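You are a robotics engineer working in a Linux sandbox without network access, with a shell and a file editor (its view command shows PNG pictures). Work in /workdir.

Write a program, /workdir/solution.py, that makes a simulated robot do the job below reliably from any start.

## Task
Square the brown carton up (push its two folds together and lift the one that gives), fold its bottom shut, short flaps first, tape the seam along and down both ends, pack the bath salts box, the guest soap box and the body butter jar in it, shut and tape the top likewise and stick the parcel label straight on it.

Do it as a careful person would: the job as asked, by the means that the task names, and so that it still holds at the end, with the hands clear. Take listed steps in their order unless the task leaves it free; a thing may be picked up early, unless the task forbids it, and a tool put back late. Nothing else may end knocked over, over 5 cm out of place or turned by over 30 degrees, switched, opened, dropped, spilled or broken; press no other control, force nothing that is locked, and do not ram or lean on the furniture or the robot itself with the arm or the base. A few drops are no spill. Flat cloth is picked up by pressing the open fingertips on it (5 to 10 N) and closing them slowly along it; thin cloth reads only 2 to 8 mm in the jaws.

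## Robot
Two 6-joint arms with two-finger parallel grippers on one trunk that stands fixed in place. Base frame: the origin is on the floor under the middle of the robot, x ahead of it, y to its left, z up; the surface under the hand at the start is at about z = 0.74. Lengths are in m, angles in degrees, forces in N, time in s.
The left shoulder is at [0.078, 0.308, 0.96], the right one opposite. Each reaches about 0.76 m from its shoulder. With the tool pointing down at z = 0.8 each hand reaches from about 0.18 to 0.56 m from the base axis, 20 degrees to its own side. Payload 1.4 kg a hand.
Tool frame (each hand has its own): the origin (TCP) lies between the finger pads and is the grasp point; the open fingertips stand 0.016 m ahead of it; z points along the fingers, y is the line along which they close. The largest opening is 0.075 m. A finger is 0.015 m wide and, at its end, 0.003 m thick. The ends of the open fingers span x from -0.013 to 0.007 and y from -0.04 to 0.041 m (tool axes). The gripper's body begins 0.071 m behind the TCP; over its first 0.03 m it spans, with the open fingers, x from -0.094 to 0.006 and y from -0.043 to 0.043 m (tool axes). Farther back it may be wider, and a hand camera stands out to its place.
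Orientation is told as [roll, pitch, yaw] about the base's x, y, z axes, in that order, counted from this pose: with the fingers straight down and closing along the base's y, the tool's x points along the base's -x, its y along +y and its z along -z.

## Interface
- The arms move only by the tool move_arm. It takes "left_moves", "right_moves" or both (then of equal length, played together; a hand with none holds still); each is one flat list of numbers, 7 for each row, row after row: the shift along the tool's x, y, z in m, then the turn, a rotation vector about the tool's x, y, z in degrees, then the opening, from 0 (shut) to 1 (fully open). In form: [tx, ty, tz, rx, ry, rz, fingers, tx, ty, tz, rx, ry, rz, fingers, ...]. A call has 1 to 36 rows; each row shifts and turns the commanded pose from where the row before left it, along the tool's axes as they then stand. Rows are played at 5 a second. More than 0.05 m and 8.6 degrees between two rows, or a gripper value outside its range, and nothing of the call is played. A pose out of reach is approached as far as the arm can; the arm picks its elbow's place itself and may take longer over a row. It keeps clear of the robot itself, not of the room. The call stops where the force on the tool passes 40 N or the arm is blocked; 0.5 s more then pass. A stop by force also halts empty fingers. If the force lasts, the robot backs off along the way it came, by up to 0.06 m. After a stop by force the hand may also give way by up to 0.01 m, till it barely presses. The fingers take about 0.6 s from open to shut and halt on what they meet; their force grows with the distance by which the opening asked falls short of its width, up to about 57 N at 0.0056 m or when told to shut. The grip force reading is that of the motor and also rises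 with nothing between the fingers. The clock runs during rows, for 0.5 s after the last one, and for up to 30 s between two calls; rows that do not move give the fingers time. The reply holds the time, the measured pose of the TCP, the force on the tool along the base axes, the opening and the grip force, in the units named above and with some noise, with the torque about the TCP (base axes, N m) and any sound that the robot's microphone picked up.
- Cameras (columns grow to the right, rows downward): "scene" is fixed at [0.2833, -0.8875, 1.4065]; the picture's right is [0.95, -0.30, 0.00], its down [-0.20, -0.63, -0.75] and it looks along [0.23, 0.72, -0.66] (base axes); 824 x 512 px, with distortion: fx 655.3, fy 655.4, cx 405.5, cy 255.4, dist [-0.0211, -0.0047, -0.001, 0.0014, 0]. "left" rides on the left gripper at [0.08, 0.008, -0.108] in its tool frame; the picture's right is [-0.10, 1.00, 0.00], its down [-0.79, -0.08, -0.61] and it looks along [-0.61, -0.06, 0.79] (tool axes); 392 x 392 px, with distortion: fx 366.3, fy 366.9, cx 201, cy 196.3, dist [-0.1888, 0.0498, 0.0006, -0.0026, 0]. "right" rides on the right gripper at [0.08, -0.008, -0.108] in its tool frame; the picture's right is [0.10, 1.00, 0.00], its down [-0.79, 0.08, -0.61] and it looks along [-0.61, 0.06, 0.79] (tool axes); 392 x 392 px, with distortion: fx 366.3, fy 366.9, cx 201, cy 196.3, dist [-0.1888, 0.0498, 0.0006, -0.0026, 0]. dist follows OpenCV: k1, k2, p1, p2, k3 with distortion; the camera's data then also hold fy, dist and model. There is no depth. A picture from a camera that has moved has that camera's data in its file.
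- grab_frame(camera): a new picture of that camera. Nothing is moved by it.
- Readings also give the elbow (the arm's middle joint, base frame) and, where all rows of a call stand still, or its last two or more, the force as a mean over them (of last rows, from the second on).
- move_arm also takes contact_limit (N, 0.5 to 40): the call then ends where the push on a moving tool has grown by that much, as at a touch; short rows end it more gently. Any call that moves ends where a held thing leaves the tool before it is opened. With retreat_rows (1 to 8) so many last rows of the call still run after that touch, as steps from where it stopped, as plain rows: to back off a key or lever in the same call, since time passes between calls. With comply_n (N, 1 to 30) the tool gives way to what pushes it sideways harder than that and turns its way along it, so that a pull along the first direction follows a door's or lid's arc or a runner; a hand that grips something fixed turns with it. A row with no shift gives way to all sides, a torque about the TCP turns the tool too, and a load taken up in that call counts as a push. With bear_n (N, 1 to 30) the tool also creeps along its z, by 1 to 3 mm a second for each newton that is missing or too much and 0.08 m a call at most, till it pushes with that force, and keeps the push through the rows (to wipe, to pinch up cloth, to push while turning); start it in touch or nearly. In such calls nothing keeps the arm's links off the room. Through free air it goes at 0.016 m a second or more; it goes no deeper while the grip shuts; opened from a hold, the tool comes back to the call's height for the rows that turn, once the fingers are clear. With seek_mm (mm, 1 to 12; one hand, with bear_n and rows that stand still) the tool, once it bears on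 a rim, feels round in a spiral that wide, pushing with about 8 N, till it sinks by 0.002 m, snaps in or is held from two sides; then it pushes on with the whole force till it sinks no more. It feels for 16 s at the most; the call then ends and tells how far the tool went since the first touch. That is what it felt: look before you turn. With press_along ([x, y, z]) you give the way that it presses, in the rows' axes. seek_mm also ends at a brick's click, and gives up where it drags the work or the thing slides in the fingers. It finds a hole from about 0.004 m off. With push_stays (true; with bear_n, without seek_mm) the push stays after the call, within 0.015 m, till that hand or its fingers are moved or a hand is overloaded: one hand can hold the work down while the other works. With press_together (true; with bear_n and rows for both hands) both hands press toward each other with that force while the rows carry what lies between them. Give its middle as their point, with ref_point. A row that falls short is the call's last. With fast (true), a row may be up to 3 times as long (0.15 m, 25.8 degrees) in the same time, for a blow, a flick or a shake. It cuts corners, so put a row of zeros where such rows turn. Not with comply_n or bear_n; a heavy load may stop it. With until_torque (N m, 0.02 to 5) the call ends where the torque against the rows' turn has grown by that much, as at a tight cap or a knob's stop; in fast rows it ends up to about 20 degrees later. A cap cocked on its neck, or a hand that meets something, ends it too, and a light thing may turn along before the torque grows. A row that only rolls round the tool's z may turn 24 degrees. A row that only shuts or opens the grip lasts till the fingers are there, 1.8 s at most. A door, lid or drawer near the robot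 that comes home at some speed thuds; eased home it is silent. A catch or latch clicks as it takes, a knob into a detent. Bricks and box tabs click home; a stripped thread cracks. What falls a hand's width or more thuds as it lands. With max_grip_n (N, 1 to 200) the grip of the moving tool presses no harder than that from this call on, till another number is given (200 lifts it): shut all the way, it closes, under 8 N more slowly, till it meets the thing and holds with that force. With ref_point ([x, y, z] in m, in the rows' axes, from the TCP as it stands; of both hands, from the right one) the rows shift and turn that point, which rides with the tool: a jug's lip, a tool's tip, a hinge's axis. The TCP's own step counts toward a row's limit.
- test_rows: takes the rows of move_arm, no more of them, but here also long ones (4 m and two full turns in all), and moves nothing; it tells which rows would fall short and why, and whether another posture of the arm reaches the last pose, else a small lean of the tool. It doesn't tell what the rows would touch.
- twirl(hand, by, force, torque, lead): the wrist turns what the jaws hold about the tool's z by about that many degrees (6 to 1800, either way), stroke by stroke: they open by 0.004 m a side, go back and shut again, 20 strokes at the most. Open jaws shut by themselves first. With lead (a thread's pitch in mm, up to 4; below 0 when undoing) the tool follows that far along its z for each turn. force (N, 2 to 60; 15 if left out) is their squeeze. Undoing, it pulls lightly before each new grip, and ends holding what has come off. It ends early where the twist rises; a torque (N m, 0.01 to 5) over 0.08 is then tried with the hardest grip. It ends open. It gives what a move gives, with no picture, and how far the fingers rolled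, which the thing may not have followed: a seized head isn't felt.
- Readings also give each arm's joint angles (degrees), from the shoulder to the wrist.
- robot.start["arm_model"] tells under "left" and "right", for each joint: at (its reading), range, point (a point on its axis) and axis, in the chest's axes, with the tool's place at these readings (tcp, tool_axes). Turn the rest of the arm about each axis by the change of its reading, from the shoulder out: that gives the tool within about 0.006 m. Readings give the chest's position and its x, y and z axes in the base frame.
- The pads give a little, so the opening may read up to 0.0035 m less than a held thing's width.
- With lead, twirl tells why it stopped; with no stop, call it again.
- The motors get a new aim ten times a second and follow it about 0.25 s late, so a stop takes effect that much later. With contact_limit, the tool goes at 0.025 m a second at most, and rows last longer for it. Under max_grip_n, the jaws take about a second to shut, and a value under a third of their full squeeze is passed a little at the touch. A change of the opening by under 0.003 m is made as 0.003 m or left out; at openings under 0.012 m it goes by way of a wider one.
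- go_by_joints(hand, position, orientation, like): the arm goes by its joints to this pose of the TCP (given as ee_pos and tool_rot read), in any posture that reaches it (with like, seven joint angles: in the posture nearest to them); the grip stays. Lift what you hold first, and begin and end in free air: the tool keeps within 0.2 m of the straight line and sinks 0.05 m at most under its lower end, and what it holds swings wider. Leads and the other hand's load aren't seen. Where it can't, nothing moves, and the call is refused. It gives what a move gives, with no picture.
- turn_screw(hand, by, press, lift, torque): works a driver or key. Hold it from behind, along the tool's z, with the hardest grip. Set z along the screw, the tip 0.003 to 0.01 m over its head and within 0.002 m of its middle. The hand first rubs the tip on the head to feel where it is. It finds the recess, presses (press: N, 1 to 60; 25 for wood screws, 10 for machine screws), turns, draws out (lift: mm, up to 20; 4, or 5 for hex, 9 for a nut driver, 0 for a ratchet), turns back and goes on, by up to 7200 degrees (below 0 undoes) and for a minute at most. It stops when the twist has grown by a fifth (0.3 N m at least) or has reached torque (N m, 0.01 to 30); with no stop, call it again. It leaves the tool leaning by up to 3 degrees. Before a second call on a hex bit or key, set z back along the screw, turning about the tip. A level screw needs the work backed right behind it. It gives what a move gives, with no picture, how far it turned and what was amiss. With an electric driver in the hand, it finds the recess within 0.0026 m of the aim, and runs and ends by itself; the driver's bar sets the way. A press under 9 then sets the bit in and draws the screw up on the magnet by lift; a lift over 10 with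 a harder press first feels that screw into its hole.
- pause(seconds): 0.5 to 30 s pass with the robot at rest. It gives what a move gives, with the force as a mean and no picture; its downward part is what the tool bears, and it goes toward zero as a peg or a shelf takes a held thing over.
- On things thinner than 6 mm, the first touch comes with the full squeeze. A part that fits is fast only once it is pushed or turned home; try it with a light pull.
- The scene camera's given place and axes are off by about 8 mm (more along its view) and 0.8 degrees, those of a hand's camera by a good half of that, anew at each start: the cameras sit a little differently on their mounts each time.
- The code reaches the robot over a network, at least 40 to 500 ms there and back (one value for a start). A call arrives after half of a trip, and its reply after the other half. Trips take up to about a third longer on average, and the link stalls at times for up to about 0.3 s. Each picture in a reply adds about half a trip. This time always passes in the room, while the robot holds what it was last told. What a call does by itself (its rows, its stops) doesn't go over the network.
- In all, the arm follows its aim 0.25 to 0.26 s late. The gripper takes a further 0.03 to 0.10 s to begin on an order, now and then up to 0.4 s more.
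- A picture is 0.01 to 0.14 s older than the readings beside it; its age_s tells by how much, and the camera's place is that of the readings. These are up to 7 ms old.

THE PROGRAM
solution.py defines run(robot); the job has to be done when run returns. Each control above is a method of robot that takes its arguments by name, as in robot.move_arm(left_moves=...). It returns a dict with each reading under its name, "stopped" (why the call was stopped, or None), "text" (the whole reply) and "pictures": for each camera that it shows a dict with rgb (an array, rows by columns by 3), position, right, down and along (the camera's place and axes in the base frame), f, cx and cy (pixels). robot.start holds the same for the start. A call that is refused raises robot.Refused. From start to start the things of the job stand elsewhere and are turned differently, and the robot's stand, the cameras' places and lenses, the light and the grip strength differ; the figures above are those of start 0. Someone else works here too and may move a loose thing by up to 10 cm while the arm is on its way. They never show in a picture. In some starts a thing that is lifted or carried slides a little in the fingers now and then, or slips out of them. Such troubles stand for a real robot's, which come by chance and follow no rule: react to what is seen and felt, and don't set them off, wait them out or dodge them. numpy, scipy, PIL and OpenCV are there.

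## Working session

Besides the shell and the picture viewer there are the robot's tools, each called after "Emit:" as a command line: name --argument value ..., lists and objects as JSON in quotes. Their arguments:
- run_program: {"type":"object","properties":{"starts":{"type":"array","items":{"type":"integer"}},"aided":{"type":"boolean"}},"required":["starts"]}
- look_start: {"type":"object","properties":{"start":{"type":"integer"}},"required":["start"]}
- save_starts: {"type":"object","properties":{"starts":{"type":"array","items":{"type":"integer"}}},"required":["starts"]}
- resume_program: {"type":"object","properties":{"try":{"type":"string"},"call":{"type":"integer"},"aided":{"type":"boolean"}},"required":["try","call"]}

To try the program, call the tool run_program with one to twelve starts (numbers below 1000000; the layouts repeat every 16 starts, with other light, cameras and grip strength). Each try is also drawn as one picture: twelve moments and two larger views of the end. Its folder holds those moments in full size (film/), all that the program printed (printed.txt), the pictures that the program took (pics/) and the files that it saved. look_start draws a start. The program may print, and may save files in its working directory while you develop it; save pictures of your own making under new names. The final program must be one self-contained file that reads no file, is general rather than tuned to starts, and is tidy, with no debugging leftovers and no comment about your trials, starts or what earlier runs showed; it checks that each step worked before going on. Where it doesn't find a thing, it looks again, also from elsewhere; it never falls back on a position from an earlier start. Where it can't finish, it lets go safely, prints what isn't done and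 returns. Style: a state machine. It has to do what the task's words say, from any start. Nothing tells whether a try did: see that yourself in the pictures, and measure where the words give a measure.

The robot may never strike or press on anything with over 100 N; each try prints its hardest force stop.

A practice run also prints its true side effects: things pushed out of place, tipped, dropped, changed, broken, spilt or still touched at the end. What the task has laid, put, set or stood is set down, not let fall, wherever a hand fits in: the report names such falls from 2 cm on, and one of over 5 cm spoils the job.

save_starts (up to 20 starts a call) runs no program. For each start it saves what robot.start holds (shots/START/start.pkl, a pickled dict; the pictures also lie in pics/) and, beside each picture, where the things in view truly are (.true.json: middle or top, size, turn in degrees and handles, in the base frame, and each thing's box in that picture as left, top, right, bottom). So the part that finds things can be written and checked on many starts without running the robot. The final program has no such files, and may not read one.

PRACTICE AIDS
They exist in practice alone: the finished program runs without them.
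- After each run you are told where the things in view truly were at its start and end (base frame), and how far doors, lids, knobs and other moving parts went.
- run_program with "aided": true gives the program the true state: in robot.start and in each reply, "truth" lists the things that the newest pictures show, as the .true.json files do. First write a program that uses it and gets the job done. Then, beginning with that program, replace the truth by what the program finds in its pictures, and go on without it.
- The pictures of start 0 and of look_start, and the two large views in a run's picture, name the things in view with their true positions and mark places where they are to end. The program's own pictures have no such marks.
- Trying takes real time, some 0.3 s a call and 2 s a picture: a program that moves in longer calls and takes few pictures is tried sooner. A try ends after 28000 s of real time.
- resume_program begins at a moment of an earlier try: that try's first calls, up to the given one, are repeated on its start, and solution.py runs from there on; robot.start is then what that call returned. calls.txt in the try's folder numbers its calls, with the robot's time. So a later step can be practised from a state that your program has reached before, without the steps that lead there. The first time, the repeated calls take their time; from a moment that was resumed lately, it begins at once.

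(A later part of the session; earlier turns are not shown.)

View /workdir/v/board.png

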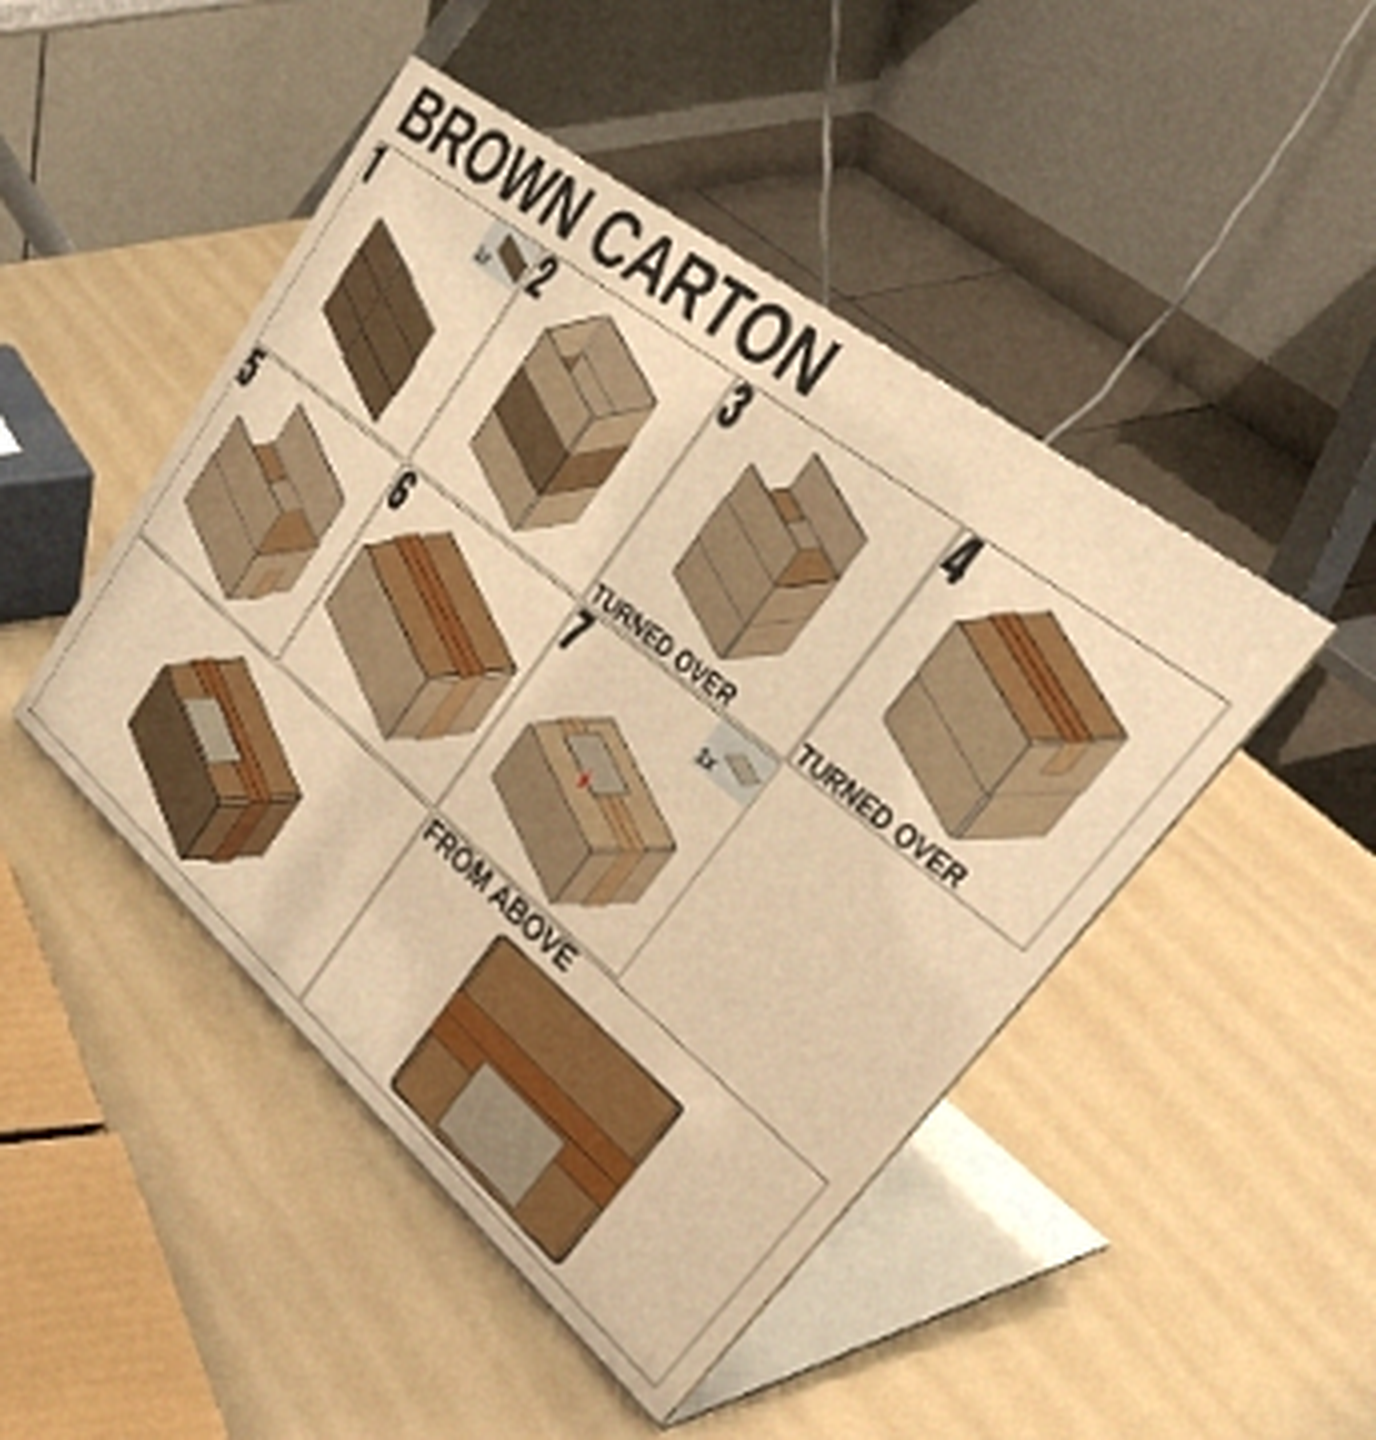

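View /workdir/v/m0.png

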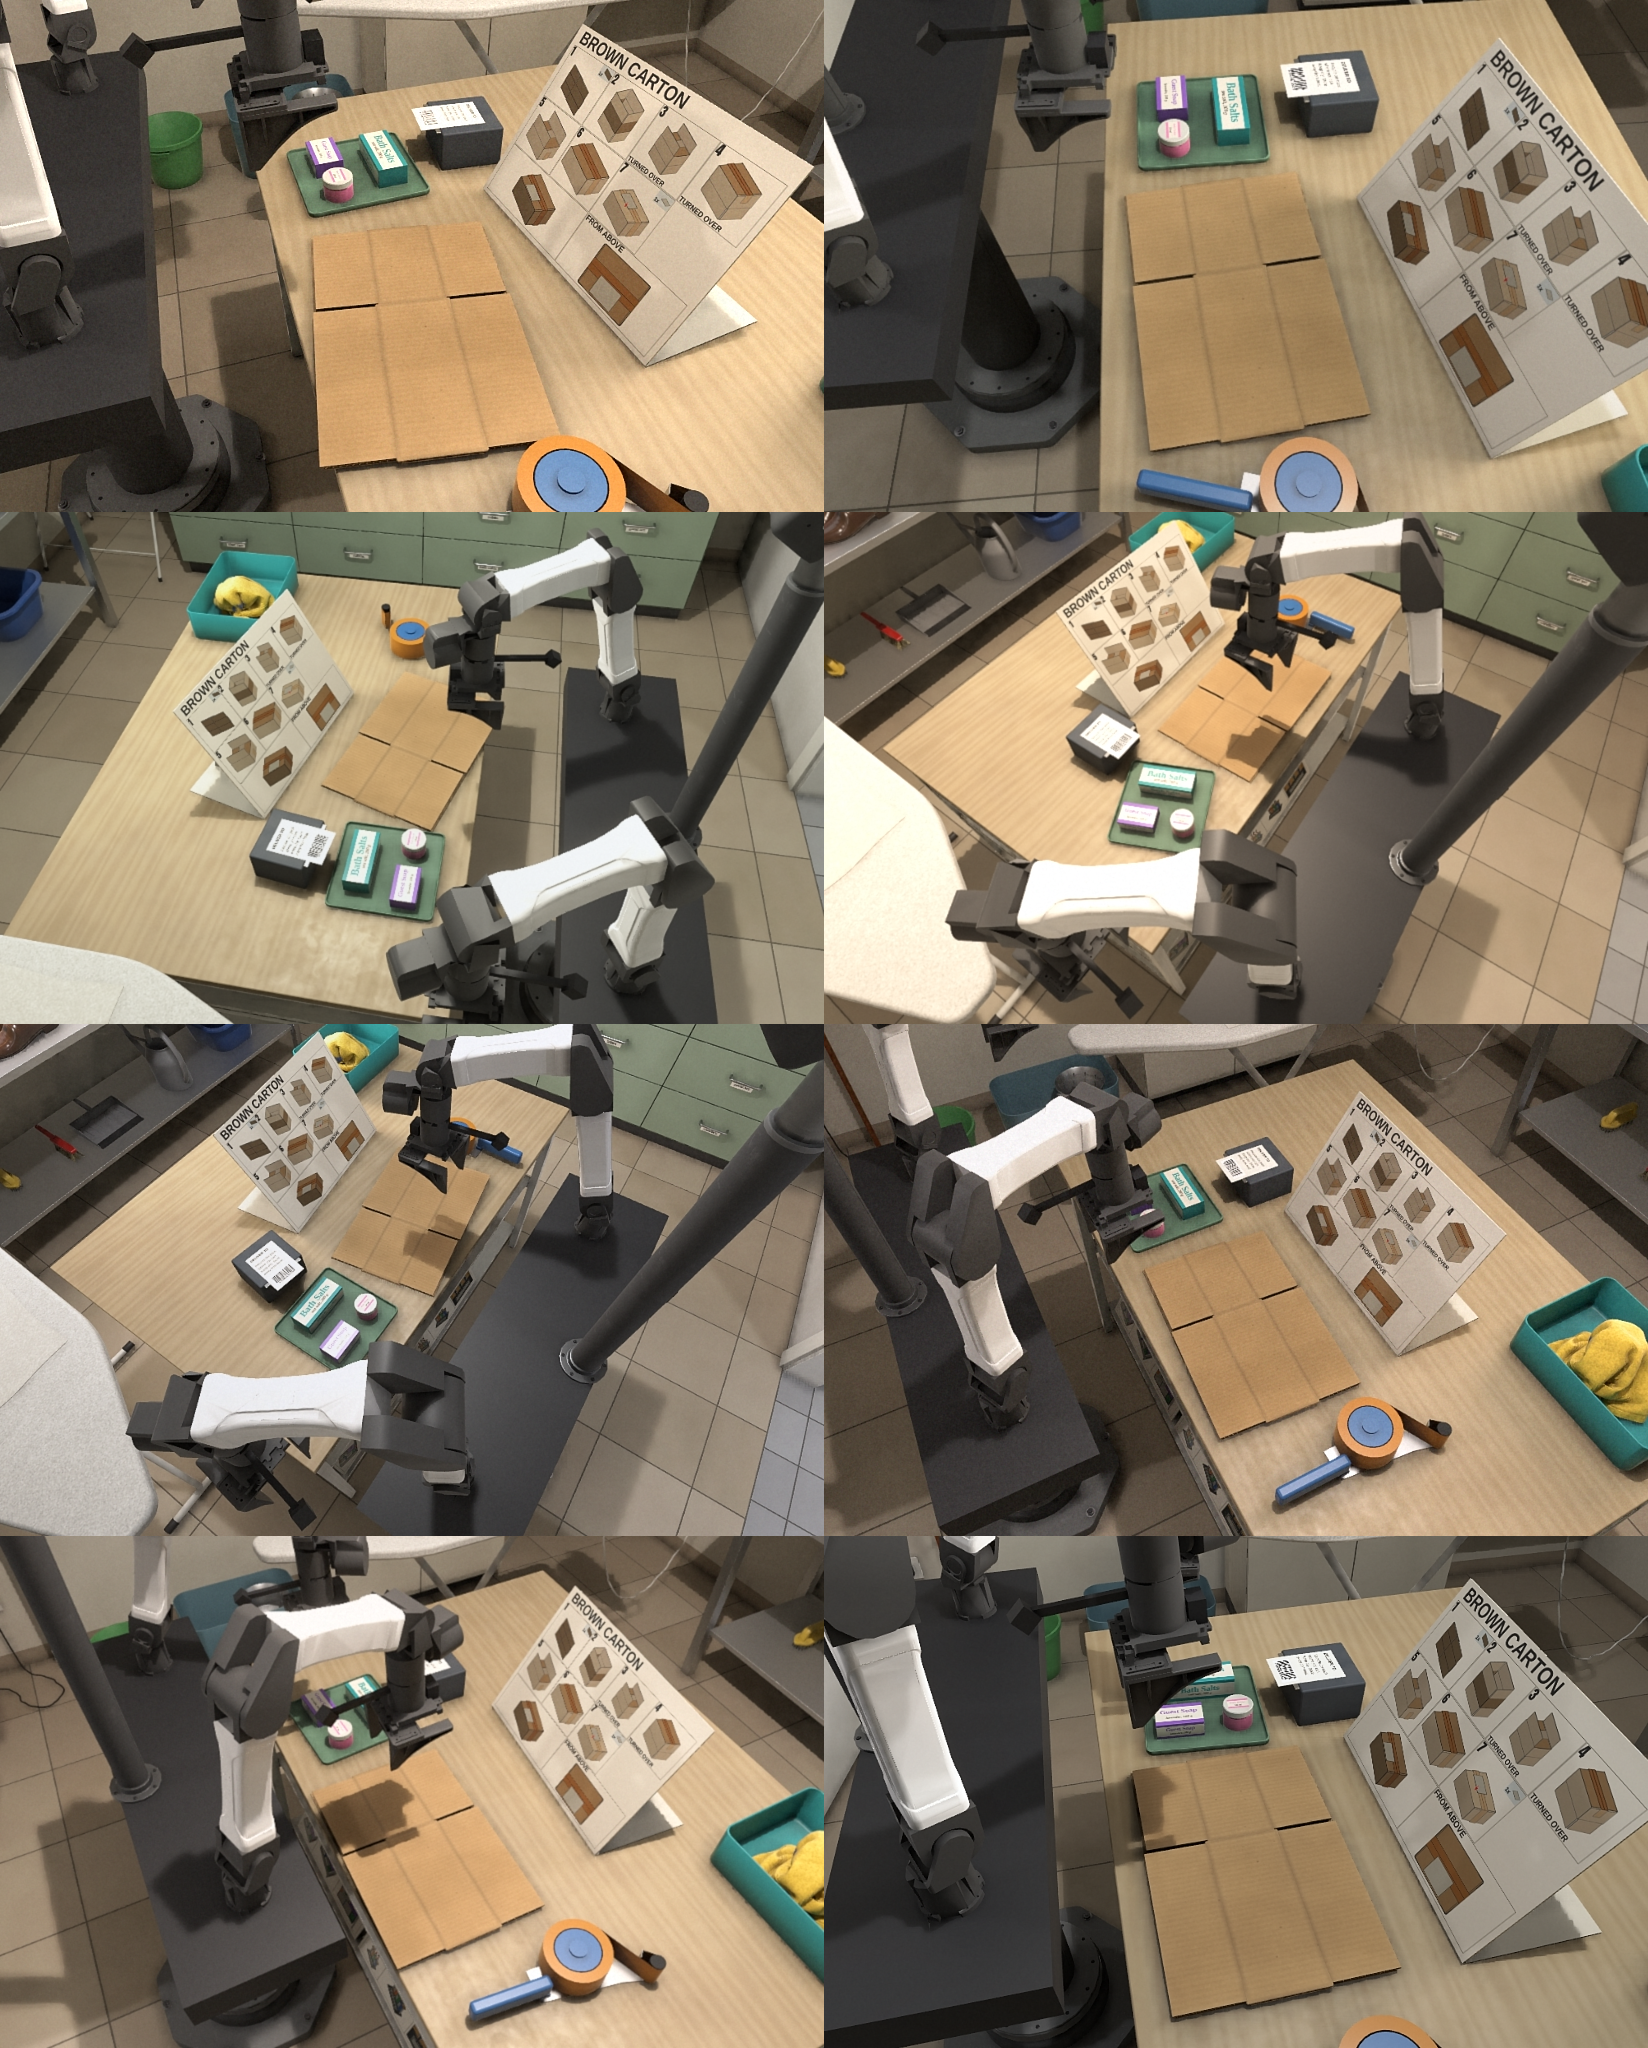

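View /workdir/v/m1.png

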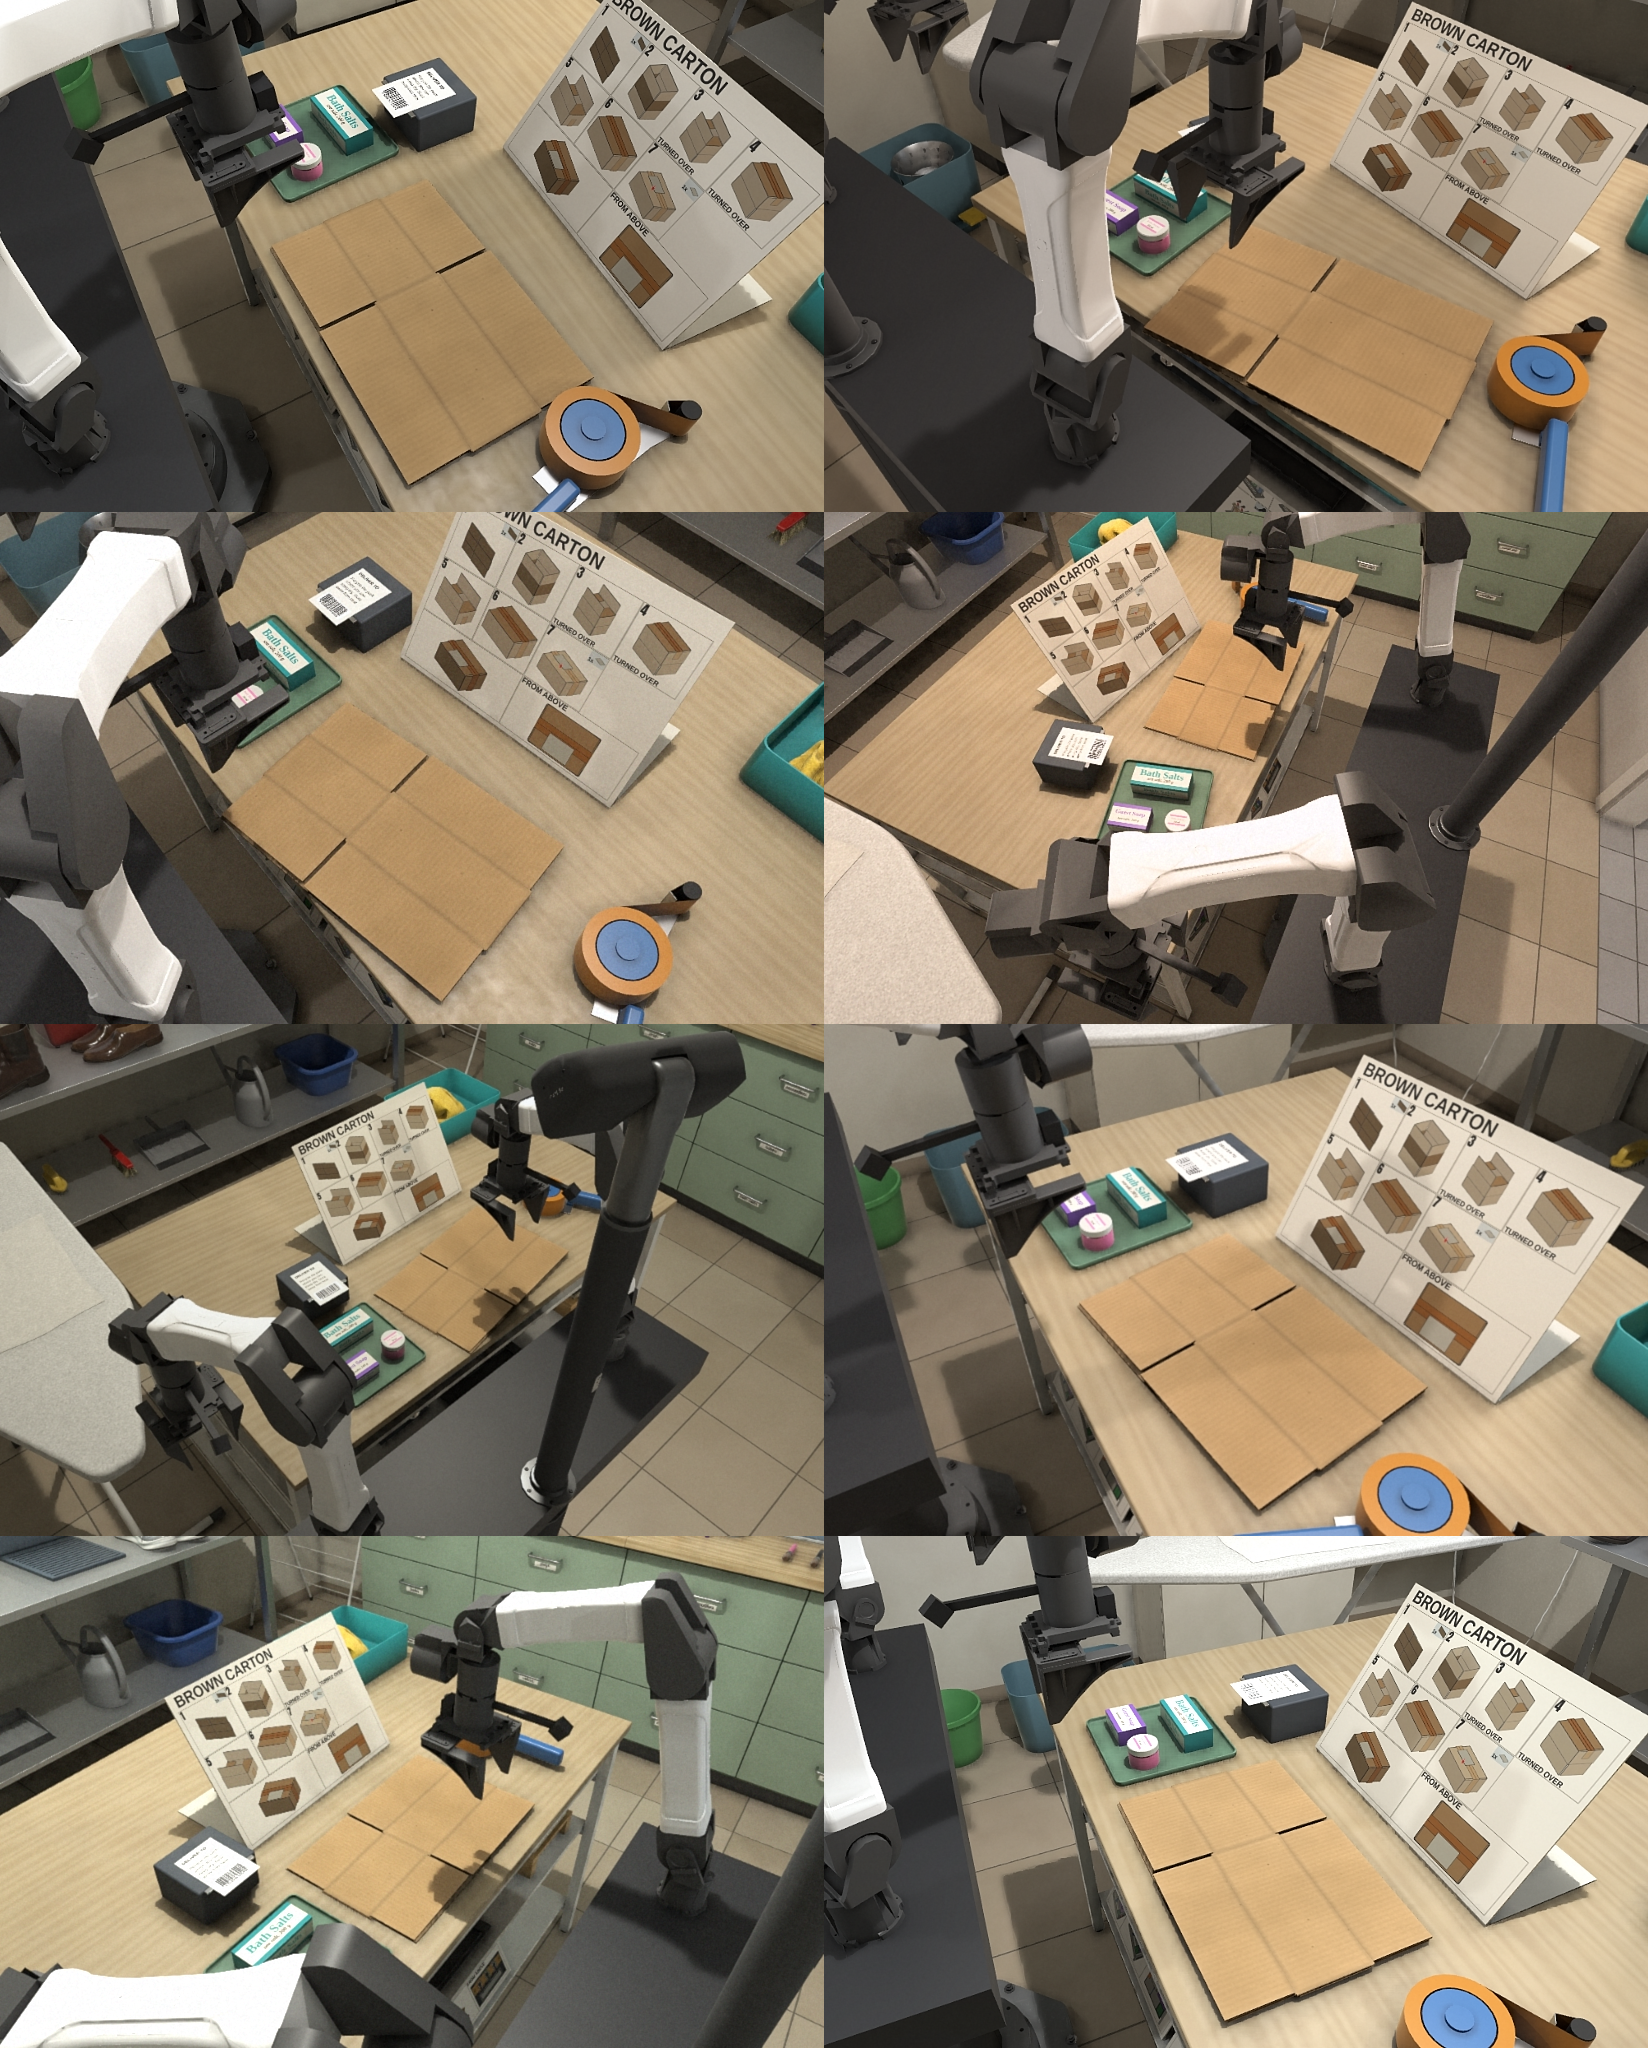

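```bash
cd /workdir; python3 -c "
import json,glob,pickle
names=set()
for s in range(16):
    T={}
    for f in glob.glob(f'shots/{s}/pics/*.true.json'):
        for t in json.load(open(f))['things']: T[t['name']]=t
    names|=set(T)
    d=pickle.load(open(f'shots/{s}/start.pkl','rb'))
    print(s,'cam',d['pictures']['scene']['position'],d['pictures']['scene']['f'],d['pictures']['scene']['rgb'].shape, 'L',d['left_ee_pos'],'R',d['right_ee_pos'],d['chest position'])
    print('   ',' | '.join(f\"{n[:10]} {t['centre']} {t['yaw']}\" for n,t in T.items() if 'yaw' in t and 'centre' in t))
print(names)
for s in (5,6):
  for t in json.load(open(f'shots/{s}/pics/000_scene.true.json'))['things']:
    if 'carton' not in t['name']: print(t)
"
```

```text
0 cam [ 0.2833 -0.8875  1.4065] 655.3 (512, 824, 3) L [0.2882, 0.4139, 0.9575] R [0.315, -0.2411, 1.0146] [0.0, -0.0002, 0.9601]
    brown cart [0.499, -0.241, 0.742] -100.0 | bath salts [0.547, 0.049, 0.763] -89.0 | guest soap [0.452, 0.089, 0.759] -89.0 | body butte [0.454, -0.008, 0.764] -89.0 | parcel lab [0.674, 0.067, 0.815] -96.0
1 cam [ 0.4686 -0.7785  1.5728] 677.0 (512, 824, 3) L [0.2865, 0.4234, 0.958] R [0.2946, -0.1614, 0.982] [0.0001, -0.0002, 0.9599]
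    brown cart [0.507, -0.204, 0.742] -85.0 | bath salts [0.54, 0.05, 0.763] -90.0 | guest soap [0.445, 0.092, 0.759] -90.0 | body butte [0.445, -0.005, 0.764] -90.0 | parcel lab [0.683, 0.056, 0.815] -88.0 | toiletries [0.49, 0.05, 0.745] -90.0
2 cam [0.3264 0.8037 1.9175] 677.0 (512, 824, 3) L [0.2702, 0.4435, 0.9951] R [0.3117, -0.1247, 0.9963] [0.0, 0.0001, 0.9601]
    brown cart [0.509, -0.158, 0.742] -108.0 | bath salts [0.54, 0.1, 0.763] -90.0 | guest soap [0.445, 0.142, 0.759] -90.0 | body butte [0.445, 0.045, 0.764] -90.0 | parcel lab [0.655, 0.108, 0.815] -97.0 | toiletries [0.49, 0.1, 0.745] -90.0
3 cam [0.0568 0.4388 1.6646] 471.6 (512, 824, 3) L [0.2714, 0.4456, 0.9588] R [0.353, -0.1765, 0.9599] [-0.0, -0.0001, 0.96]
    brown cart [0.46, -0.155, 0.742] -90.0 | bath salts [0.473, 0.073, 0.763] -156.0 | guest soap [0.473, 0.177, 0.759] -156.0 | body butte [0.384, 0.138, 0.764] -156.0 | parcel lab [0.634, 0.07, 0.815] -90.0 | toiletries [0.453, 0.119, 0.745] -156.0 | carton lea [0.77, -0.24, 0.873] -90.0
4 cam [0.0703 0.4206 1.6656] 450.2 (512, 824, 3) L [0.2589, 0.4597, 0.9586] R [0.3521, -0.1792, 0.9601] [-0.0002, -0.0001, 0.96]
    brown cart [0.441, -0.114, 0.742] -81.0 | bath salts [0.49, 0.15, 0.763] -90.0 | guest soap [0.395, 0.192, 0.759] -90.0 | body butte [0.395, 0.095, 0.764] -90.0 | parcel lab [0.612, 0.14, 0.815] -99.0 | blue tape  [0.459, -0.489, 0.769] -1.0 | toiletries [0.44, 0.15, 0.745] -90.0
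5 cam [ 0.1417 -0.8919  1.8191] 677.0 (512, 824, 3) L [0.2748, 0.4371, 1.0161] R [0.2881, -0.1694, 1.0053] [-0.0002, -0.0001, 0.9601]
    brown cart [0.511, -0.173, 0.742] -94.0 | bath salts [0.54, 0.1, 0.763] -90.0 | guest soap [0.445, 0.142, 0.759] -90.0 | body butte [0.445, 0.045, 0.764] -90.0 | parcel lab [0.684, 0.07, 0.815] -90.0 | toiletries [0.49, 0.1, 0.745] -90.0
6 cam [ 0.0291 -0.8928  1.7667] 677.0 (512, 824, 3) L [0.3168, 0.1063, 0.9602] R [0.3388, -0.2037, 0.9598] [0.0001, 0.0001, 0.9601]
    brown cart [0.374, -0.185, 0.742] -92.0 | bath salts [0.44, 0.097, 0.763] -87.0 | guest soap [0.343, 0.133, 0.759] -87.0 | body butte [0.349, 0.036, 0.764] -87.0 | parcel lab [0.562, 0.106, 0.815] -91.0 | toiletries [0.39, 0.094, 0.745] -87.0
7 cam [ 0.2596 -0.7618  1.4475] 638.1 (512, 824, 3) L [0.3189, 0.1066, 0.9597] R [0.2855, -0.1729, 0.9954] [-0.0, 0.0, 0.9602]
    brown cart [0.41, -0.155, 0.742] -90.0 | bath salts [0.416, 0.141, 0.763] -5.0 | guest soap [0.366, 0.05, 0.759] -5.0 | body butte [0.463, 0.042, 0.764] -5.0 | parcel lab [0.584, 0.07, 0.815] -90.0 | toiletries [0.412, 0.091, 0.745] -5.0
8 cam [ 0.225  -0.6954  1.5327] 677.0 (512, 824, 3) L [0.2772, 0.4312, 0.9878] R [0.2843, -0.175, 1.0001] [0.0, -0.0001, 0.96]
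    brown cart [0.489, -0.187, 0.742] -89.0 | bath salts [0.554, 0.103, 0.763] -86.0 | guest soap [0.457, 0.139, 0.759] -86.0 | body butte [0.463, 0.042, 0.764] -86.0 | parcel lab [0.664, 0.054, 0.815] -90.0
9 cam [-0.1236 -0.6519  1.4468] 675.3 (512, 824, 3) L [0.302, 0.3851, 0.9572] R [0.3028, -0.2538, 0.9594] [-0.0, 0.0001, 0.9602]
    brown cart [0.407, -0.266, 0.742] -83.0 | bath salts [0.49, 0.0, 0.763] -90.0 | guest soap [0.395, 0.042, 0.759] -90.0 | body butte [0.395, -0.055, 0.764] -90.0 | parcel lab [0.618, 0.006, 0.815] -109.0 | toiletries [0.44, 0.0, 0.745] -90.0
10 cam [ 0.1523 -0.5541  1.6138] 677.0 (512, 824, 3) L [0.2615, 0.4572, 0.97] R [0.259, -0.0904, 0.9974] [-0.0, 0.0001, 0.96]
    brown cart [0.408, -0.124, 0.742] -81.0 | bath salts [0.49, 0.15, 0.763] -90.0 | guest soap [0.395, 0.192, 0.759] -90.0 | body butte [0.395, 0.095, 0.764] -90.0 | parcel lab [0.63, 0.137, 0.815] -90.0 | toiletries [0.44, 0.15, 0.745] -90.0
11 cam [0.1543 0.5342 1.6192] 489.5 (512, 824, 3) L [0.2723, 0.4397, 0.9947] R [0.345, -0.1932, 0.9597] [-0.0, 0.0002, 0.9601]
    brown cart [0.496, -0.181, 0.742] -87.0 | bath salts [0.504, 0.071, 0.763] -165.0 | guest soap [0.52, 0.173, 0.759] -165.0 | body butte [0.426, 0.149, 0.764] -165.0 | parcel lab [0.678, 0.088, 0.815] -78.0 | toiletries [0.491, 0.119, 0.745] -165.0
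12 cam [-0.2878  0.535   1.8352] 677.0 (512, 824, 3) L [0.3019, 0.3852, 0.9584] R [0.3126, -0.3337, 0.9824] [-0.0, -0.0, 0.96]
    brown cart [0.433, -0.267, 0.742] -82.0 | bath salts [0.49, 0.0, 0.763] -90.0 | guest soap [0.395, 0.042, 0.759] -90.0 | body butte [0.395, -0.055, 0.764] -90.0 | parcel lab [0.601, -0.024, 0.815] -92.0 | teal parts [0.46, -0.44, 0.604] -90.0 | toiletries [0.44, 0.0, 0.745] -90.0
13 cam [ 0.2184 -0.8871  1.4129] 677.0 (512, 824, 3) L [0.2989, 0.3928, 0.9587] R [0.3041, -0.2529, 0.9596] [0.0, 0.0, 0.9598]
    brown cart [0.538, -0.282, 0.742] -82.0 | bath salts [0.559, -0.007, 0.763] -87.0 | guest soap [0.462, 0.031, 0.759] -87.0 | body butte [0.466, -0.066, 0.764] -87.0 | parcel lab [0.676, -0.039, 0.815] -87.0 | toiletries [0.509, -0.009, 0.745] -87.0
14 cam [0.0198 0.4754 1.5711] 677.0 (512, 824, 3) L [0.285, 0.4203, 0.9577] R [0.3632, -0.2668, 0.9596] [-0.0001, 0.0, 0.9599]
    brown cart [0.51, -0.205, 0.742] -90.0 | bath salts [0.54, 0.05, 0.763] -90.0 | guest soap [0.445, 0.092, 0.759] -90.0 | parcel lab [0.684, 0.02, 0.815] -90.0 | toiletries [0.49, 0.05, 0.745] -90.0 | blue tape  [0.541, -0.62, 0.769] 0.0
15 cam [ 0.2223 -0.8348  1.3741] 644.0 (512, 824, 3) L [0.2843, 0.4195, 0.9828] R [0.2926, -0.1645, 0.9938] [0.0001, 0.0, 0.9601]
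    brown cart [0.51, -0.205, 0.742] -90.0 | bath salts [0.54, 0.05, 0.763] -90.0 | guest soap [0.445, 0.092, 0.759] -90.0 | body butte [0.445, -0.005, 0.764] -90.0 | parcel lab [0.684, 0.02, 0.815] -90.0 | toiletries [0.49, 0.05, 0.745] -90.0
{'brown carton front top flap', 'guest soap box', 'brown carton inside', 'brown carton left wall', 'brown carton right bottom flap', 'brown carton back wall', 'blue tape gun', 'brown carton left top flap', 'brown carton left bottom flap', 'brown carton back bottom flap', 'teal parts tray', 'parcel label', 'brown carton back top flap', 'carton leaflet', 'bath salts box', 'brown carton right wall', 'brown carton front bottom flap', 'toiletries tray', 'brown carton', 'body butter jar'}
{'name': 'bath salts box', 'centre': [0.54, 0.1, 0.763], 'size': [0.12, 0.052, 0.038], 'yaw': -90.0, 'tilt': 0, 'foot_top_z': [0.744, 0.782], 'box': [336, 143, 381, 196]}
{'name': 'guest soap box', 'centre': [0.445, 0.142, 0.759], 'size': [0.078, 0.05, 0.03], 'yaw': -90.0, 'tilt': 0, 'foot_top_z': [0.744, 0.774], 'box': [305, 180, 329, 192]}
{'name': 'body butter jar', 'centre': [0.445, 0.045, 0.764], 'size': [0.05, 0.05, 0.04], 'yaw': -90.0, 'tilt': 0, 'foot_top_z': [0.744, 0.784], 'box': [316, 185, 340, 214]}
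{'name': 'parcel label', 'centre': [0.684, 0.07, 0.815], 'size': [0.076, 0.114, 0.0], 'yaw': -90.0, 'tilt': 0, 'foot_top_z': [0.814, 0.816], 'box': [392, 121, 454, 159]}
{'name': 'toiletries tray', 'centre': [0.49, 0.1, 0.745], 'size': [0.2, 0.21, 0.011], 'yaw': -90.0, 'tilt': 0, 'foot_top_z': [0.74, 0.751], 'box': [302, 139, 399, 229]}
{'name': 'bath salts box', 'centre': [0.44, 0.097, 0.763], 'size': [0.12, 0.052, 0.038], 'yaw': -87.0, 'tilt': 0, 'foot_top_z': [0.744, 0.782], 'box': [345, 140, 377, 189]}
{'name': 'guest soap box', 'centre': [0.343, 0.133, 0.759], 'size': [0.078, 0.05, 0.03], 'yaw': -87.0, 'tilt': 0, 'foot_top_z': [0.744, 0.774], 'box': [301, 152, 339, 192]}
{'name': 'body butter jar', 'centre': [0.349, 0.036, 0.764], 'size': [0.05, 0.05, 0.04], 'yaw': -87.0, 'tilt': 0, 'foot_top_z': [0.744, 0.784], 'box': [327, 184, 353, 213]}
{'name': 'parcel label', 'centre': [0.562, 0.106, 0.815], 'size': [0.076, 0.114, 0.0], 'yaw': -91.0, 'tilt': 0, 'foot_top_z': [0.814, 0.816], 'box': [424, 122, 450, 139]}
{'name': 'toiletries tray', 'centre': [0.39, 0.094, 0.745], 'size': [0.2, 0.21, 0.011], 'yaw': -87.0, 'tilt': 0, 'foot_top_z': [0.74, 0.751], 'box': [289, 138, 389, 229]}
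```

Emit:
look_start --start 5

```text
time: 0.0
left_ee_pos: [0.2748, 0.4371, 1.0161]
left_tool_rot: [0.3, 0.6, 0.5]
left_wrist_force: [0.4, 0.2, 0.5]
left_torque: [0.01, 0.01, 0.03]
left_gripper_width: 0.075
left_grip_force: 0.0
left_joint angles: [-27.7, 5.3, 0.0, 90.9, 84.2, 90.5, -27.3]
left_elbow: [0.0988, 0.3208, 1.2231]
right_ee_pos: [0.2881, -0.1694, 1.0053]
right_tool_rot: [0.5, -0.2, 0.5]
right_wrist_force: [-0.2, 0.1, -1.4]
right_torque: [0.05, 0.02, 0.03]
right_gripper_width: 0.075
right_grip_force: 0.0
right_joint angles: [25.5, 6.3, 0.0, 92.1, 81.2, 89.6, 25.0]
right_elbow: [0.104, -0.279, 1.222]
chest position: [-0.0002, -0.0001, 0.9601]
chest axes: [[1.0, 0.0, 0.0], [0.0, 1.0, 0.0], [0.0, 0.0, 1.0]]
pictures: runs/002_start5/pics/000_scene.png, runs/002_start5/pics/000_right.png, runs/002_start5/pics/000_left.png
```

```bash
cd /workdir; mkdir -p src exp; cat > src/base0.py <<'EOF'
import math
import time

import cv2
import numpy as np
from scipy.optimize import least_squares
from scipy.spatial.transform import Rotation

DOWN = np.diag([-1.0, 1.0, -1.0])
def rot(v): return Rotation.from_rotvec(np.radians(v)).as_matrix()
def rotvec(R): return np.degrees(Rotation.from_matrix(R).as_rotvec())
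def rpy(r, p, y): return Rotation.from_euler('xyz', [r, p, y], degrees=True).as_matrix() @ DOWN
def to_rpy(R): return Rotation.from_matrix(R @ DOWN).as_euler('xyz', degrees=True)
EOF
cat > exp/e1.py <<'EOF'
def pose(r, h): return np.array(r[h+'_ee_pos']), rpy(*r[h+'_tool_rot'])
def rows_to(p0,R0,p1,R1,g,step=0.04,ang=7):
    rv=rotvec(R0.T@R1); n=int(max(1,math.ceil(np.linalg.norm(p1-p0)/step),math.ceil(np.linalg.norm(rv)/ang)))
    out=[];R=R0
    for i in range(n):
        out+=list(R.T@(p1-p0)/n)+list(rv/n)+[g]; R=R@rot(rv/n)
    return [float(x) for x in out]
def run(robot):
    r=robot.start
    print([a for a in dir(robot) if not a.startswith('_')])
    t0=time.time()
    p,R=pose(r,'right')
    for tgt,o in [([0.45,-0.45,1.0],(0,0,0)),([0.45,-0.56,0.98],(0,25,0)),([0.50,-0.56,0.92],(0,30,0)),([0.55,-0.56,0.87],(0,20,0)),([0.50,-0.50,0.86],(0,0,-60)),([0.45,-0.56,0.86],(0,-20,0)),([0.50,-0.3,1.0],(0,-30,0))]:
        rows=rows_to(p,R,np.array(tgt),rpy(*o),1)
        print(robot.test_rows(right_moves=rows)['text'])
        r=robot.move_arm(right_moves=rows)
        p,R=np.array(tgt),rpy(*o)
        print(tgt,o,time.time()-t0, list(r.keys()), list(r['pictures'].keys()))
        print(r['text'])
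        g=robot.grab_frame(camera='right'); print(list(g.keys()),g['text'])
    for t in r.get('truth',[]): print(t)
EOF
cat src/base0.py exp/e1.py > solution.py
```

```text
(no output)
```

Emit:
run_program --starts '[5]' --aided true

```text
start 5: the program ran to its end; ended at 13 s after 21 calls; force stops 0; side effects: none; picture: runs/003_start5/film.png
truly, at the start (base frame, m): brown carton middle [0.511, -0.173, 0.742], turned -94.0 degrees; bath salts box middle [0.54, 0.1, 0.763], turned -90.0 degrees; brown carton inside top [0.466, -0.17, 0.828], turned -94.0 degrees; guest soap box middle [0.445, 0.142, 0.759], turned -90.0 degrees; body butter jar middle [0.445, 0.045, 0.764], turned -90.0 degrees; parcel label middle [0.684, 0.07, 0.815], turned -90.0 degrees; brown carton left bottom flap middle [0.424, -0.132, 0.749], turned to 0.0 degrees (shut 90.0, open 0.0); brown carton front bottom flap middle [0.417, -0.166, 0.742], turned to 0.0 degrees (shut 90.0, open 0.0); brown carton back bottom flap middle [0.406, -0.336, 0.752], turned to 0.0 degrees (shut 90.0, open 0.0); brown carton left wall middle [0.513, -0.138, 0.749], turned to 2.0 degrees (shut 90.0, open 0.0); brown carton right bottom flap middle [0.408, -0.371, 0.745], turned to -0.0 degrees (shut 90.0, open 0.0); brown carton back wall middle [0.5, -0.342, 0.752], turned to 178.0 degrees (shut 90.0, open 0.0); brown carton right wall middle [0.497, -0.377, 0.745], turned to 2.0 degrees (shut 90.0, open 0.0); brown carton left top flap middle [0.603, -0.144, 0.749], turned to 0.0 degrees (shut 90.0, open 0.0); brown carton front top flap middle [0.605, -0.179, 0.742], turned to 0.0 degrees (shut 90.0, open 0.0); toiletries tray middle [0.49, 0.1, 0.745], turned -90.0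 degrees
truly, at the end (base frame, m): bath salts box middle [0.54, 0.1, 0.763], turned -90.0 degrees; brown carton inside top [0.466, -0.17, 0.828], turned -94.0 degrees; guest soap box middle [0.445, 0.142, 0.759], turned -90.0 degrees; body butter jar middle [0.445, 0.045, 0.764], turned -90.0 degrees; parcel label middle [0.684, 0.07, 0.815], turned -90.0 degrees; brown carton left bottom flap middle [0.424, -0.132, 0.749], turned to 0.0 degrees (shut 90.0, open 0.0); brown carton front bottom flap middle [0.417, -0.166, 0.742], turned to 0.0 degrees (shut 90.0, open 0.0); brown carton left wall middle [0.513, -0.138, 0.749], turned to 2.0 degrees (shut 90.0, open 0.0); brown carton back bottom flap middle [0.406, -0.336, 0.752], turned to 0.0 degrees (shut 90.0, open 0.0); brown carton left top flap middle [0.603, -0.144, 0.749], turned to 0.0 degrees (shut 90.0, open 0.0); toiletries tray middle [0.49, 0.1, 0.745], turned -90.0 degrees; brown carton front top flap middle [0.605, -0.179, 0.742], turned to 0.0 degrees (shut 90.0, open 0.0); brown carton back wall middle [0.5, -0.342, 0.752], turned to 178.0 degrees (shut 90.0, open 0.0); brown carton right bottom flap middle [0.408, -0.371, 0.745], turned to -0.0 degrees (shut 90.0, open 0.0); brown carton right wall middle [0.497, -0.377, 0.745], turned to 2.0 degrees (shut 90.0, open 0.0)
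truly, parts that move: brown carton left bottom flap turns from 90 (shut) to 0 (open) degrees: 0 at the start, 0 to 0 on the way, 0 at the end; brown carton front bottom flap turns from 90 (shut) to 0 (open) degrees: 0 at the start, 0 to 0 on the way, 0 at the end; brown carton back bottom flap turns from 90 (shut) to 0 (open) degrees: 0 at the start, 0 to 0 on the way, 0 at the end; brown carton left wall turns from 90 (shut) to 0 (open) degrees: 2 at the start, 2 to 2 on the way, 2 at the end; brown carton right bottom flap turns from 90 (shut) to 0 (open) degrees: -0 at the start, -0 to -0 on the way, -0 at the end; brown carton back wall turns from 90 (shut) to 0 (open) degrees: 178 at the start, 178 to 178 on the way, 178 at the end; brown carton right wall turns from 90 (shut) to 0 (open) degrees: 2 at the start, 2 to 2 on the way, 2 at the end; brown carton left top flap turns from 90 (shut) to 0 (open) degrees: 0 at the start, 0 to 0 on the way, 0 at the end
0}
{'name': 'guest soap box', 'centre': [0.445, 0.142, 0.759], 'size': [0.078, 0.05, 0.03], 'yaw': -90.0, 'tilt': 0, 'foot_top_z': [0.744, 0.774]}
{'name': 'body butter jar', 'centre': [0.445, 0.045, 0.764], 'size': [0.05, 0.05, 0.04], 'yaw': -90.0, 'tilt': 0, 'foot_top_z': [0.744, 0.784]}
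{'name': 'parcel label', 'centre': [0.684, 0.07, 0.815], 'size': [0.076, 0.114, 0.0], 'yaw': -90.0, 'tilt': 0, 'foot_top_z': [0.814, 0.816]}
{'name': 'brown carton left bottom flap', 'centre': [0.424, -0.132, 0.749], 'handles': [[0.387, -0.157, 0.75]], 'moves': 'turns', 'axis': [-0.07, -1.0, 0.03], 'pivot': [0.467, -0.135, 0.749], 'now': 0.0, 'shut_open': [90.0, 0.0]}
{'name': 'brown carton front bottom flap', 'centre': [0.417, -0.166, 0.742], 'handles': [[0.385, -0.125, 0.742]], 'moves': 'turns', 'axis': [0.07, 1.0, 0.0], 'pivot': [0.46, -0.169, 0.742], 'now': 0.0, 'shut_open': [90.0, 0.0]}
{'name': 'brown carton left wall', 'centre': [0.513, -0.138, 0.749], 'moves': 'turns', 'axis': [-1.0, 0.07, 0.0], 'pivot': [0.508, -0.222, 0.75], 'now': 2.0, 'shut_open': [90.0, 0.0]}
{'name': 'brown carton back bottom flap', 'centre': [0.406, -0.336, 0.752], 'handles': [[0.369, -0.373, 0.752]], 'moves': 'turns', 'axis': [-0.07, -1.0, 0.0], 'pivot': [0.449, -0.339, 0.752], 'now': 0.0, 'shut_open': [90.0, 0.0]}
{'name': 'brown carton left top flap', 'centre': [0.603, -0.144, 0.749], 'handles': [[0.638, -0.146, 0.749]], 'moves': 'turns', 'axis': [0.07, 1.0, -0.03], 'pivot': [0.56, -0.141, 0.749], 'now': 0.0, 'shut_open': [90.0, 0.0]}
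{'name': 'toiletries tray', 'centre': [0.49, 0.1, 0.745], 'size': [0.2, 0.21, 0.011], 'yaw': -90.0, 'tilt': 0, 'foot_top_z': [0.74, 0.751]}
{'name': 'brown carton front top flap', 'centre': [0.605, -0.179, 0.742], 'handles': [[0.639, -0.181, 0.742]], 'moves': 'turns', 'axis': [-0.07, -1.0, 0.0], 'pivot': [0.561, -0.176, 0.742], 'now': 0.0, 'shut_open': [90.0, 0.0]}
{'name': 'brown carton back wall', 'centre': [0.5, -0.342, 0.752], 'moves': 'turns', 'axis': [-1.0, 0.07, 0.0], 'pivot': [0.492, -0.462, 0.75], 'now': 178.0, 'shut_open': [90.0, 0.0]}
{'name': 'brown carton right bottom flap', 'centre': [0.408, -0.371, 0.745], 'handles': [[0.375, -0.342, 0.744]], 'moves': 'turns', 'axis': [0.07, 1.0, -0.03], 'pivot': [0.451, -0.374, 0.745], 'now': -0.0, 'shut_open': [90.0, 0.0]}
{'name': 'brown carton right wall', 'centre': [0.497, -0.377, 0.745], 'moves': 'turns', 'axis': [-1.0, 0.07, 0.0], 'pivot': [0.503, -0.292, 0.743], 'now': 2.0, 'shut_open': [90.0, 0.0]}
```

```bash
cd /workdir; ls runs/003_start5 runs/003_start5/*/; cat runs/003_start5/calls.txt | cut -c1-200; grep -v "^{'name" runs/003_start5/printed.txt | grep -v -e ^left -e chest | cut -c1-900 | head -70
```

```text
runs/003_start5:
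calls.txt
film
film.png
pics
printed.txt
solution.py

runs/003_start5/film/:
00_0s.png
01_0s.png
02_5s.png
03_5s.png
04_5s.png
05_5s.png
06_10s.png
07_10s.png
08_10s.png
09_10s.png
10_13s.png
11_13s.png

runs/003_start5/pics/:
000_left.json
000_left.png
000_right.json
000_right.png
000_scene.json
000_scene.png
003_right.json
003_right.png
006_right.json
006_right.png
009_right.json
009_right.png
013_right.json
013_right.png
016_right.json
016_right.png
020_right.json
020_right.png
023_right.json
023_right.png
1 0.1 s test_rows
2 2.2 s move_arm
3 2.3 s grab_frame
4 2.4 s test_rows
5 3.1 s move_arm
6 3.2 s grab_frame
7 3.3 s test_rows
8 4.0 s move_arm
9 4.1 s grab_frame
10 4.2 s test_rows
11 5.2 s move_arm
12 5.3 s grab_frame
13 5.4 s test_rows
14 7.8 s move_arm
15 7.8 s grab_frame
16 7.9 s test_rows
17 10.3 s move_arm
18 10.4 s grab_frame
19 10.5 s test_rows
20 12.7 s move_arm
21 12.7 s grab_frame
['Refused', 'start']
right hand would fall short: row 7, 8, 9 (row 7: joint 4 at its end (1 is at the shoulder); short by 0.011 m and 0.0 degrees; no clear posture reaches the last pose from here; it does with the tool turned by [0.0, -15.0, 0.0] degrees about the base axes)
time: 2.2
right_ee_pos: [0.4102, -0.3782, 0.9999]
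right_tool_rot: [-0.1, -0.6, -0.4]
right_wrist_force: [-0.9, -0.1, 0.4]
right_torque: [0.0, 0.02, -0.06]
right_gripper_width: 0.075
right_grip_force: 0.2
right_joint angles: [-11.2, 30.2, 0.0, 61.6, 87.7, 90.0, -10.8]
right_elbow: [0.2099, -0.3299, 1.1881]
right hand out of reach, approached as far as the arm can: row 7 (row 7: joint 4 at its end (1 is at the shoulder); short by 0.013 m and 0.0 degrees)
right joints allow a turn about the tool's z of: [130.0, -110.0]
['stopped', 'text', 'taken', 'truth', 'pictures'] taken
right hand would fall short: row 1, 2, 3, 4 (row 1: joint 4 at its end (1 is at the shoulder); short by 0.025 m and 6.0 degrees; no clear posture reaches the last pose from here; it does with the tool turned by [0.0, -30.0, 0.0] degrees about the base axes)
time: 3.1
right_ee_pos: [0.4082, -0.3794, 0.9982]
right_tool_rot: [0.0, -0.1, -0.3]
right_wrist_force: [0.9, -0.5, 0.3]
right_torque: [-0.01, -0.01, -0.08]
right_gripper_width: 0.075
right_grip_force: 0.0
right_joint angles: [-11.5, 30.1, 0.0, 62.1, 87.6, 90.0, -11.2]
right_elbow: [0.209, -0.3301, 1.188]
right hand out of reach, approached as far as the arm can: row 1 (row 1: joint 4 at its end (1 is at the shoulder); short by 0.026 m and 6.0 degrees)
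right joints allow a turn about the tool's z of: [130.0, -110.0]
['stopped', 'text', 'taken', 'truth', 'pictures'] taken
right hand would fall short: row 1, 2 (row 1: joint 4 at its end (1 is at the shoulder); short by 0.029 m and 2.0 degrees; no clear posture reaches the last pose from here; it does with the tool turned by [11.0, -11.0, -1.0] degrees about the base axes)
time: 4.0
right_ee_pos: [0.4135, -0.3793, 0.9931]
right_tool_rot: [0.1, 0.3, -0.1]
right_wrist_force: [-8.6, 1.2, -2.6]
right_torque: [0.03, 0.04, -0.04]
right_gripper_width: 0.075
right_grip_force: 0.0
right_joint angles: [-11.3, 31.7, 0.0, 60.9, 87.6, 90.0, -11.2]
right_elbow: [0.2161, -0.331, 1.1851]
right hand out of reach, approached as far as the arm can: row 1 (row 1: joint 4 at its end (1 is at the shoulder); short by 0.03 m and 2.0 degrees)
right joints allow a turn about the tool's z of: [130.0, -110.0]
['stopped', 'text', 'taken', 'truth', 'pictures'] taken
every row is in reach
time: 5.2
right_ee_pos: [0.4776, -0.3808, 0.9749]
right_tool_rot: [-0.4, -8.9, 0.7]
right_wrist_force: [-8.4, 1.4, -3.0]
right_torque: [0.01, 0.1, 0.04]
right_gripper_width: 0.075
right_grip_force: 0.1
right_joint angles: [-10.4, 38.5, 0.0, 53.2, 79.4, 88.7, -10.9]
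right_elbow: [0.2411, -0.3329, 1.167]
right joints allow a turn about the tool's z of: [130.0, -110.0]
['stopped', 'text', 'taken', 'truth', 'pictures'] taken
every row is in reach
time: 7.8
right_ee_pos: [0.4368, -0.3162, 0.9366]
right_tool_rot: [24.7, -13.7, -61.1]
right_wrist_force: [4.3, -1.0, 1.5]
right_torque: [0.04, 0.07, 0.07]
right_gripper_width: 0.075
right_grip_force: 0.0
right_joint angles: [-9.9, 5.6, 0.0, 112.7, 34.2, 84.6, 49.5]
right_elbow: [0.1051, -0.308, 1.2229]
right joints allow a turn about the tool's z of: [60.0, -180.0]
['stopped', 'text', 'taken', 'truth', 'pictures'] taken
every row is in reach
time: 10.3
right_ee_pos: [0.3977, -0.3787, 0.9126]
right_tool_rot: [1.2, -48.6, -2.2]
right_wrist_force: [4.0, -0.7, 0.6]
right_torque: [0.05, 0.14, -0.08]
```

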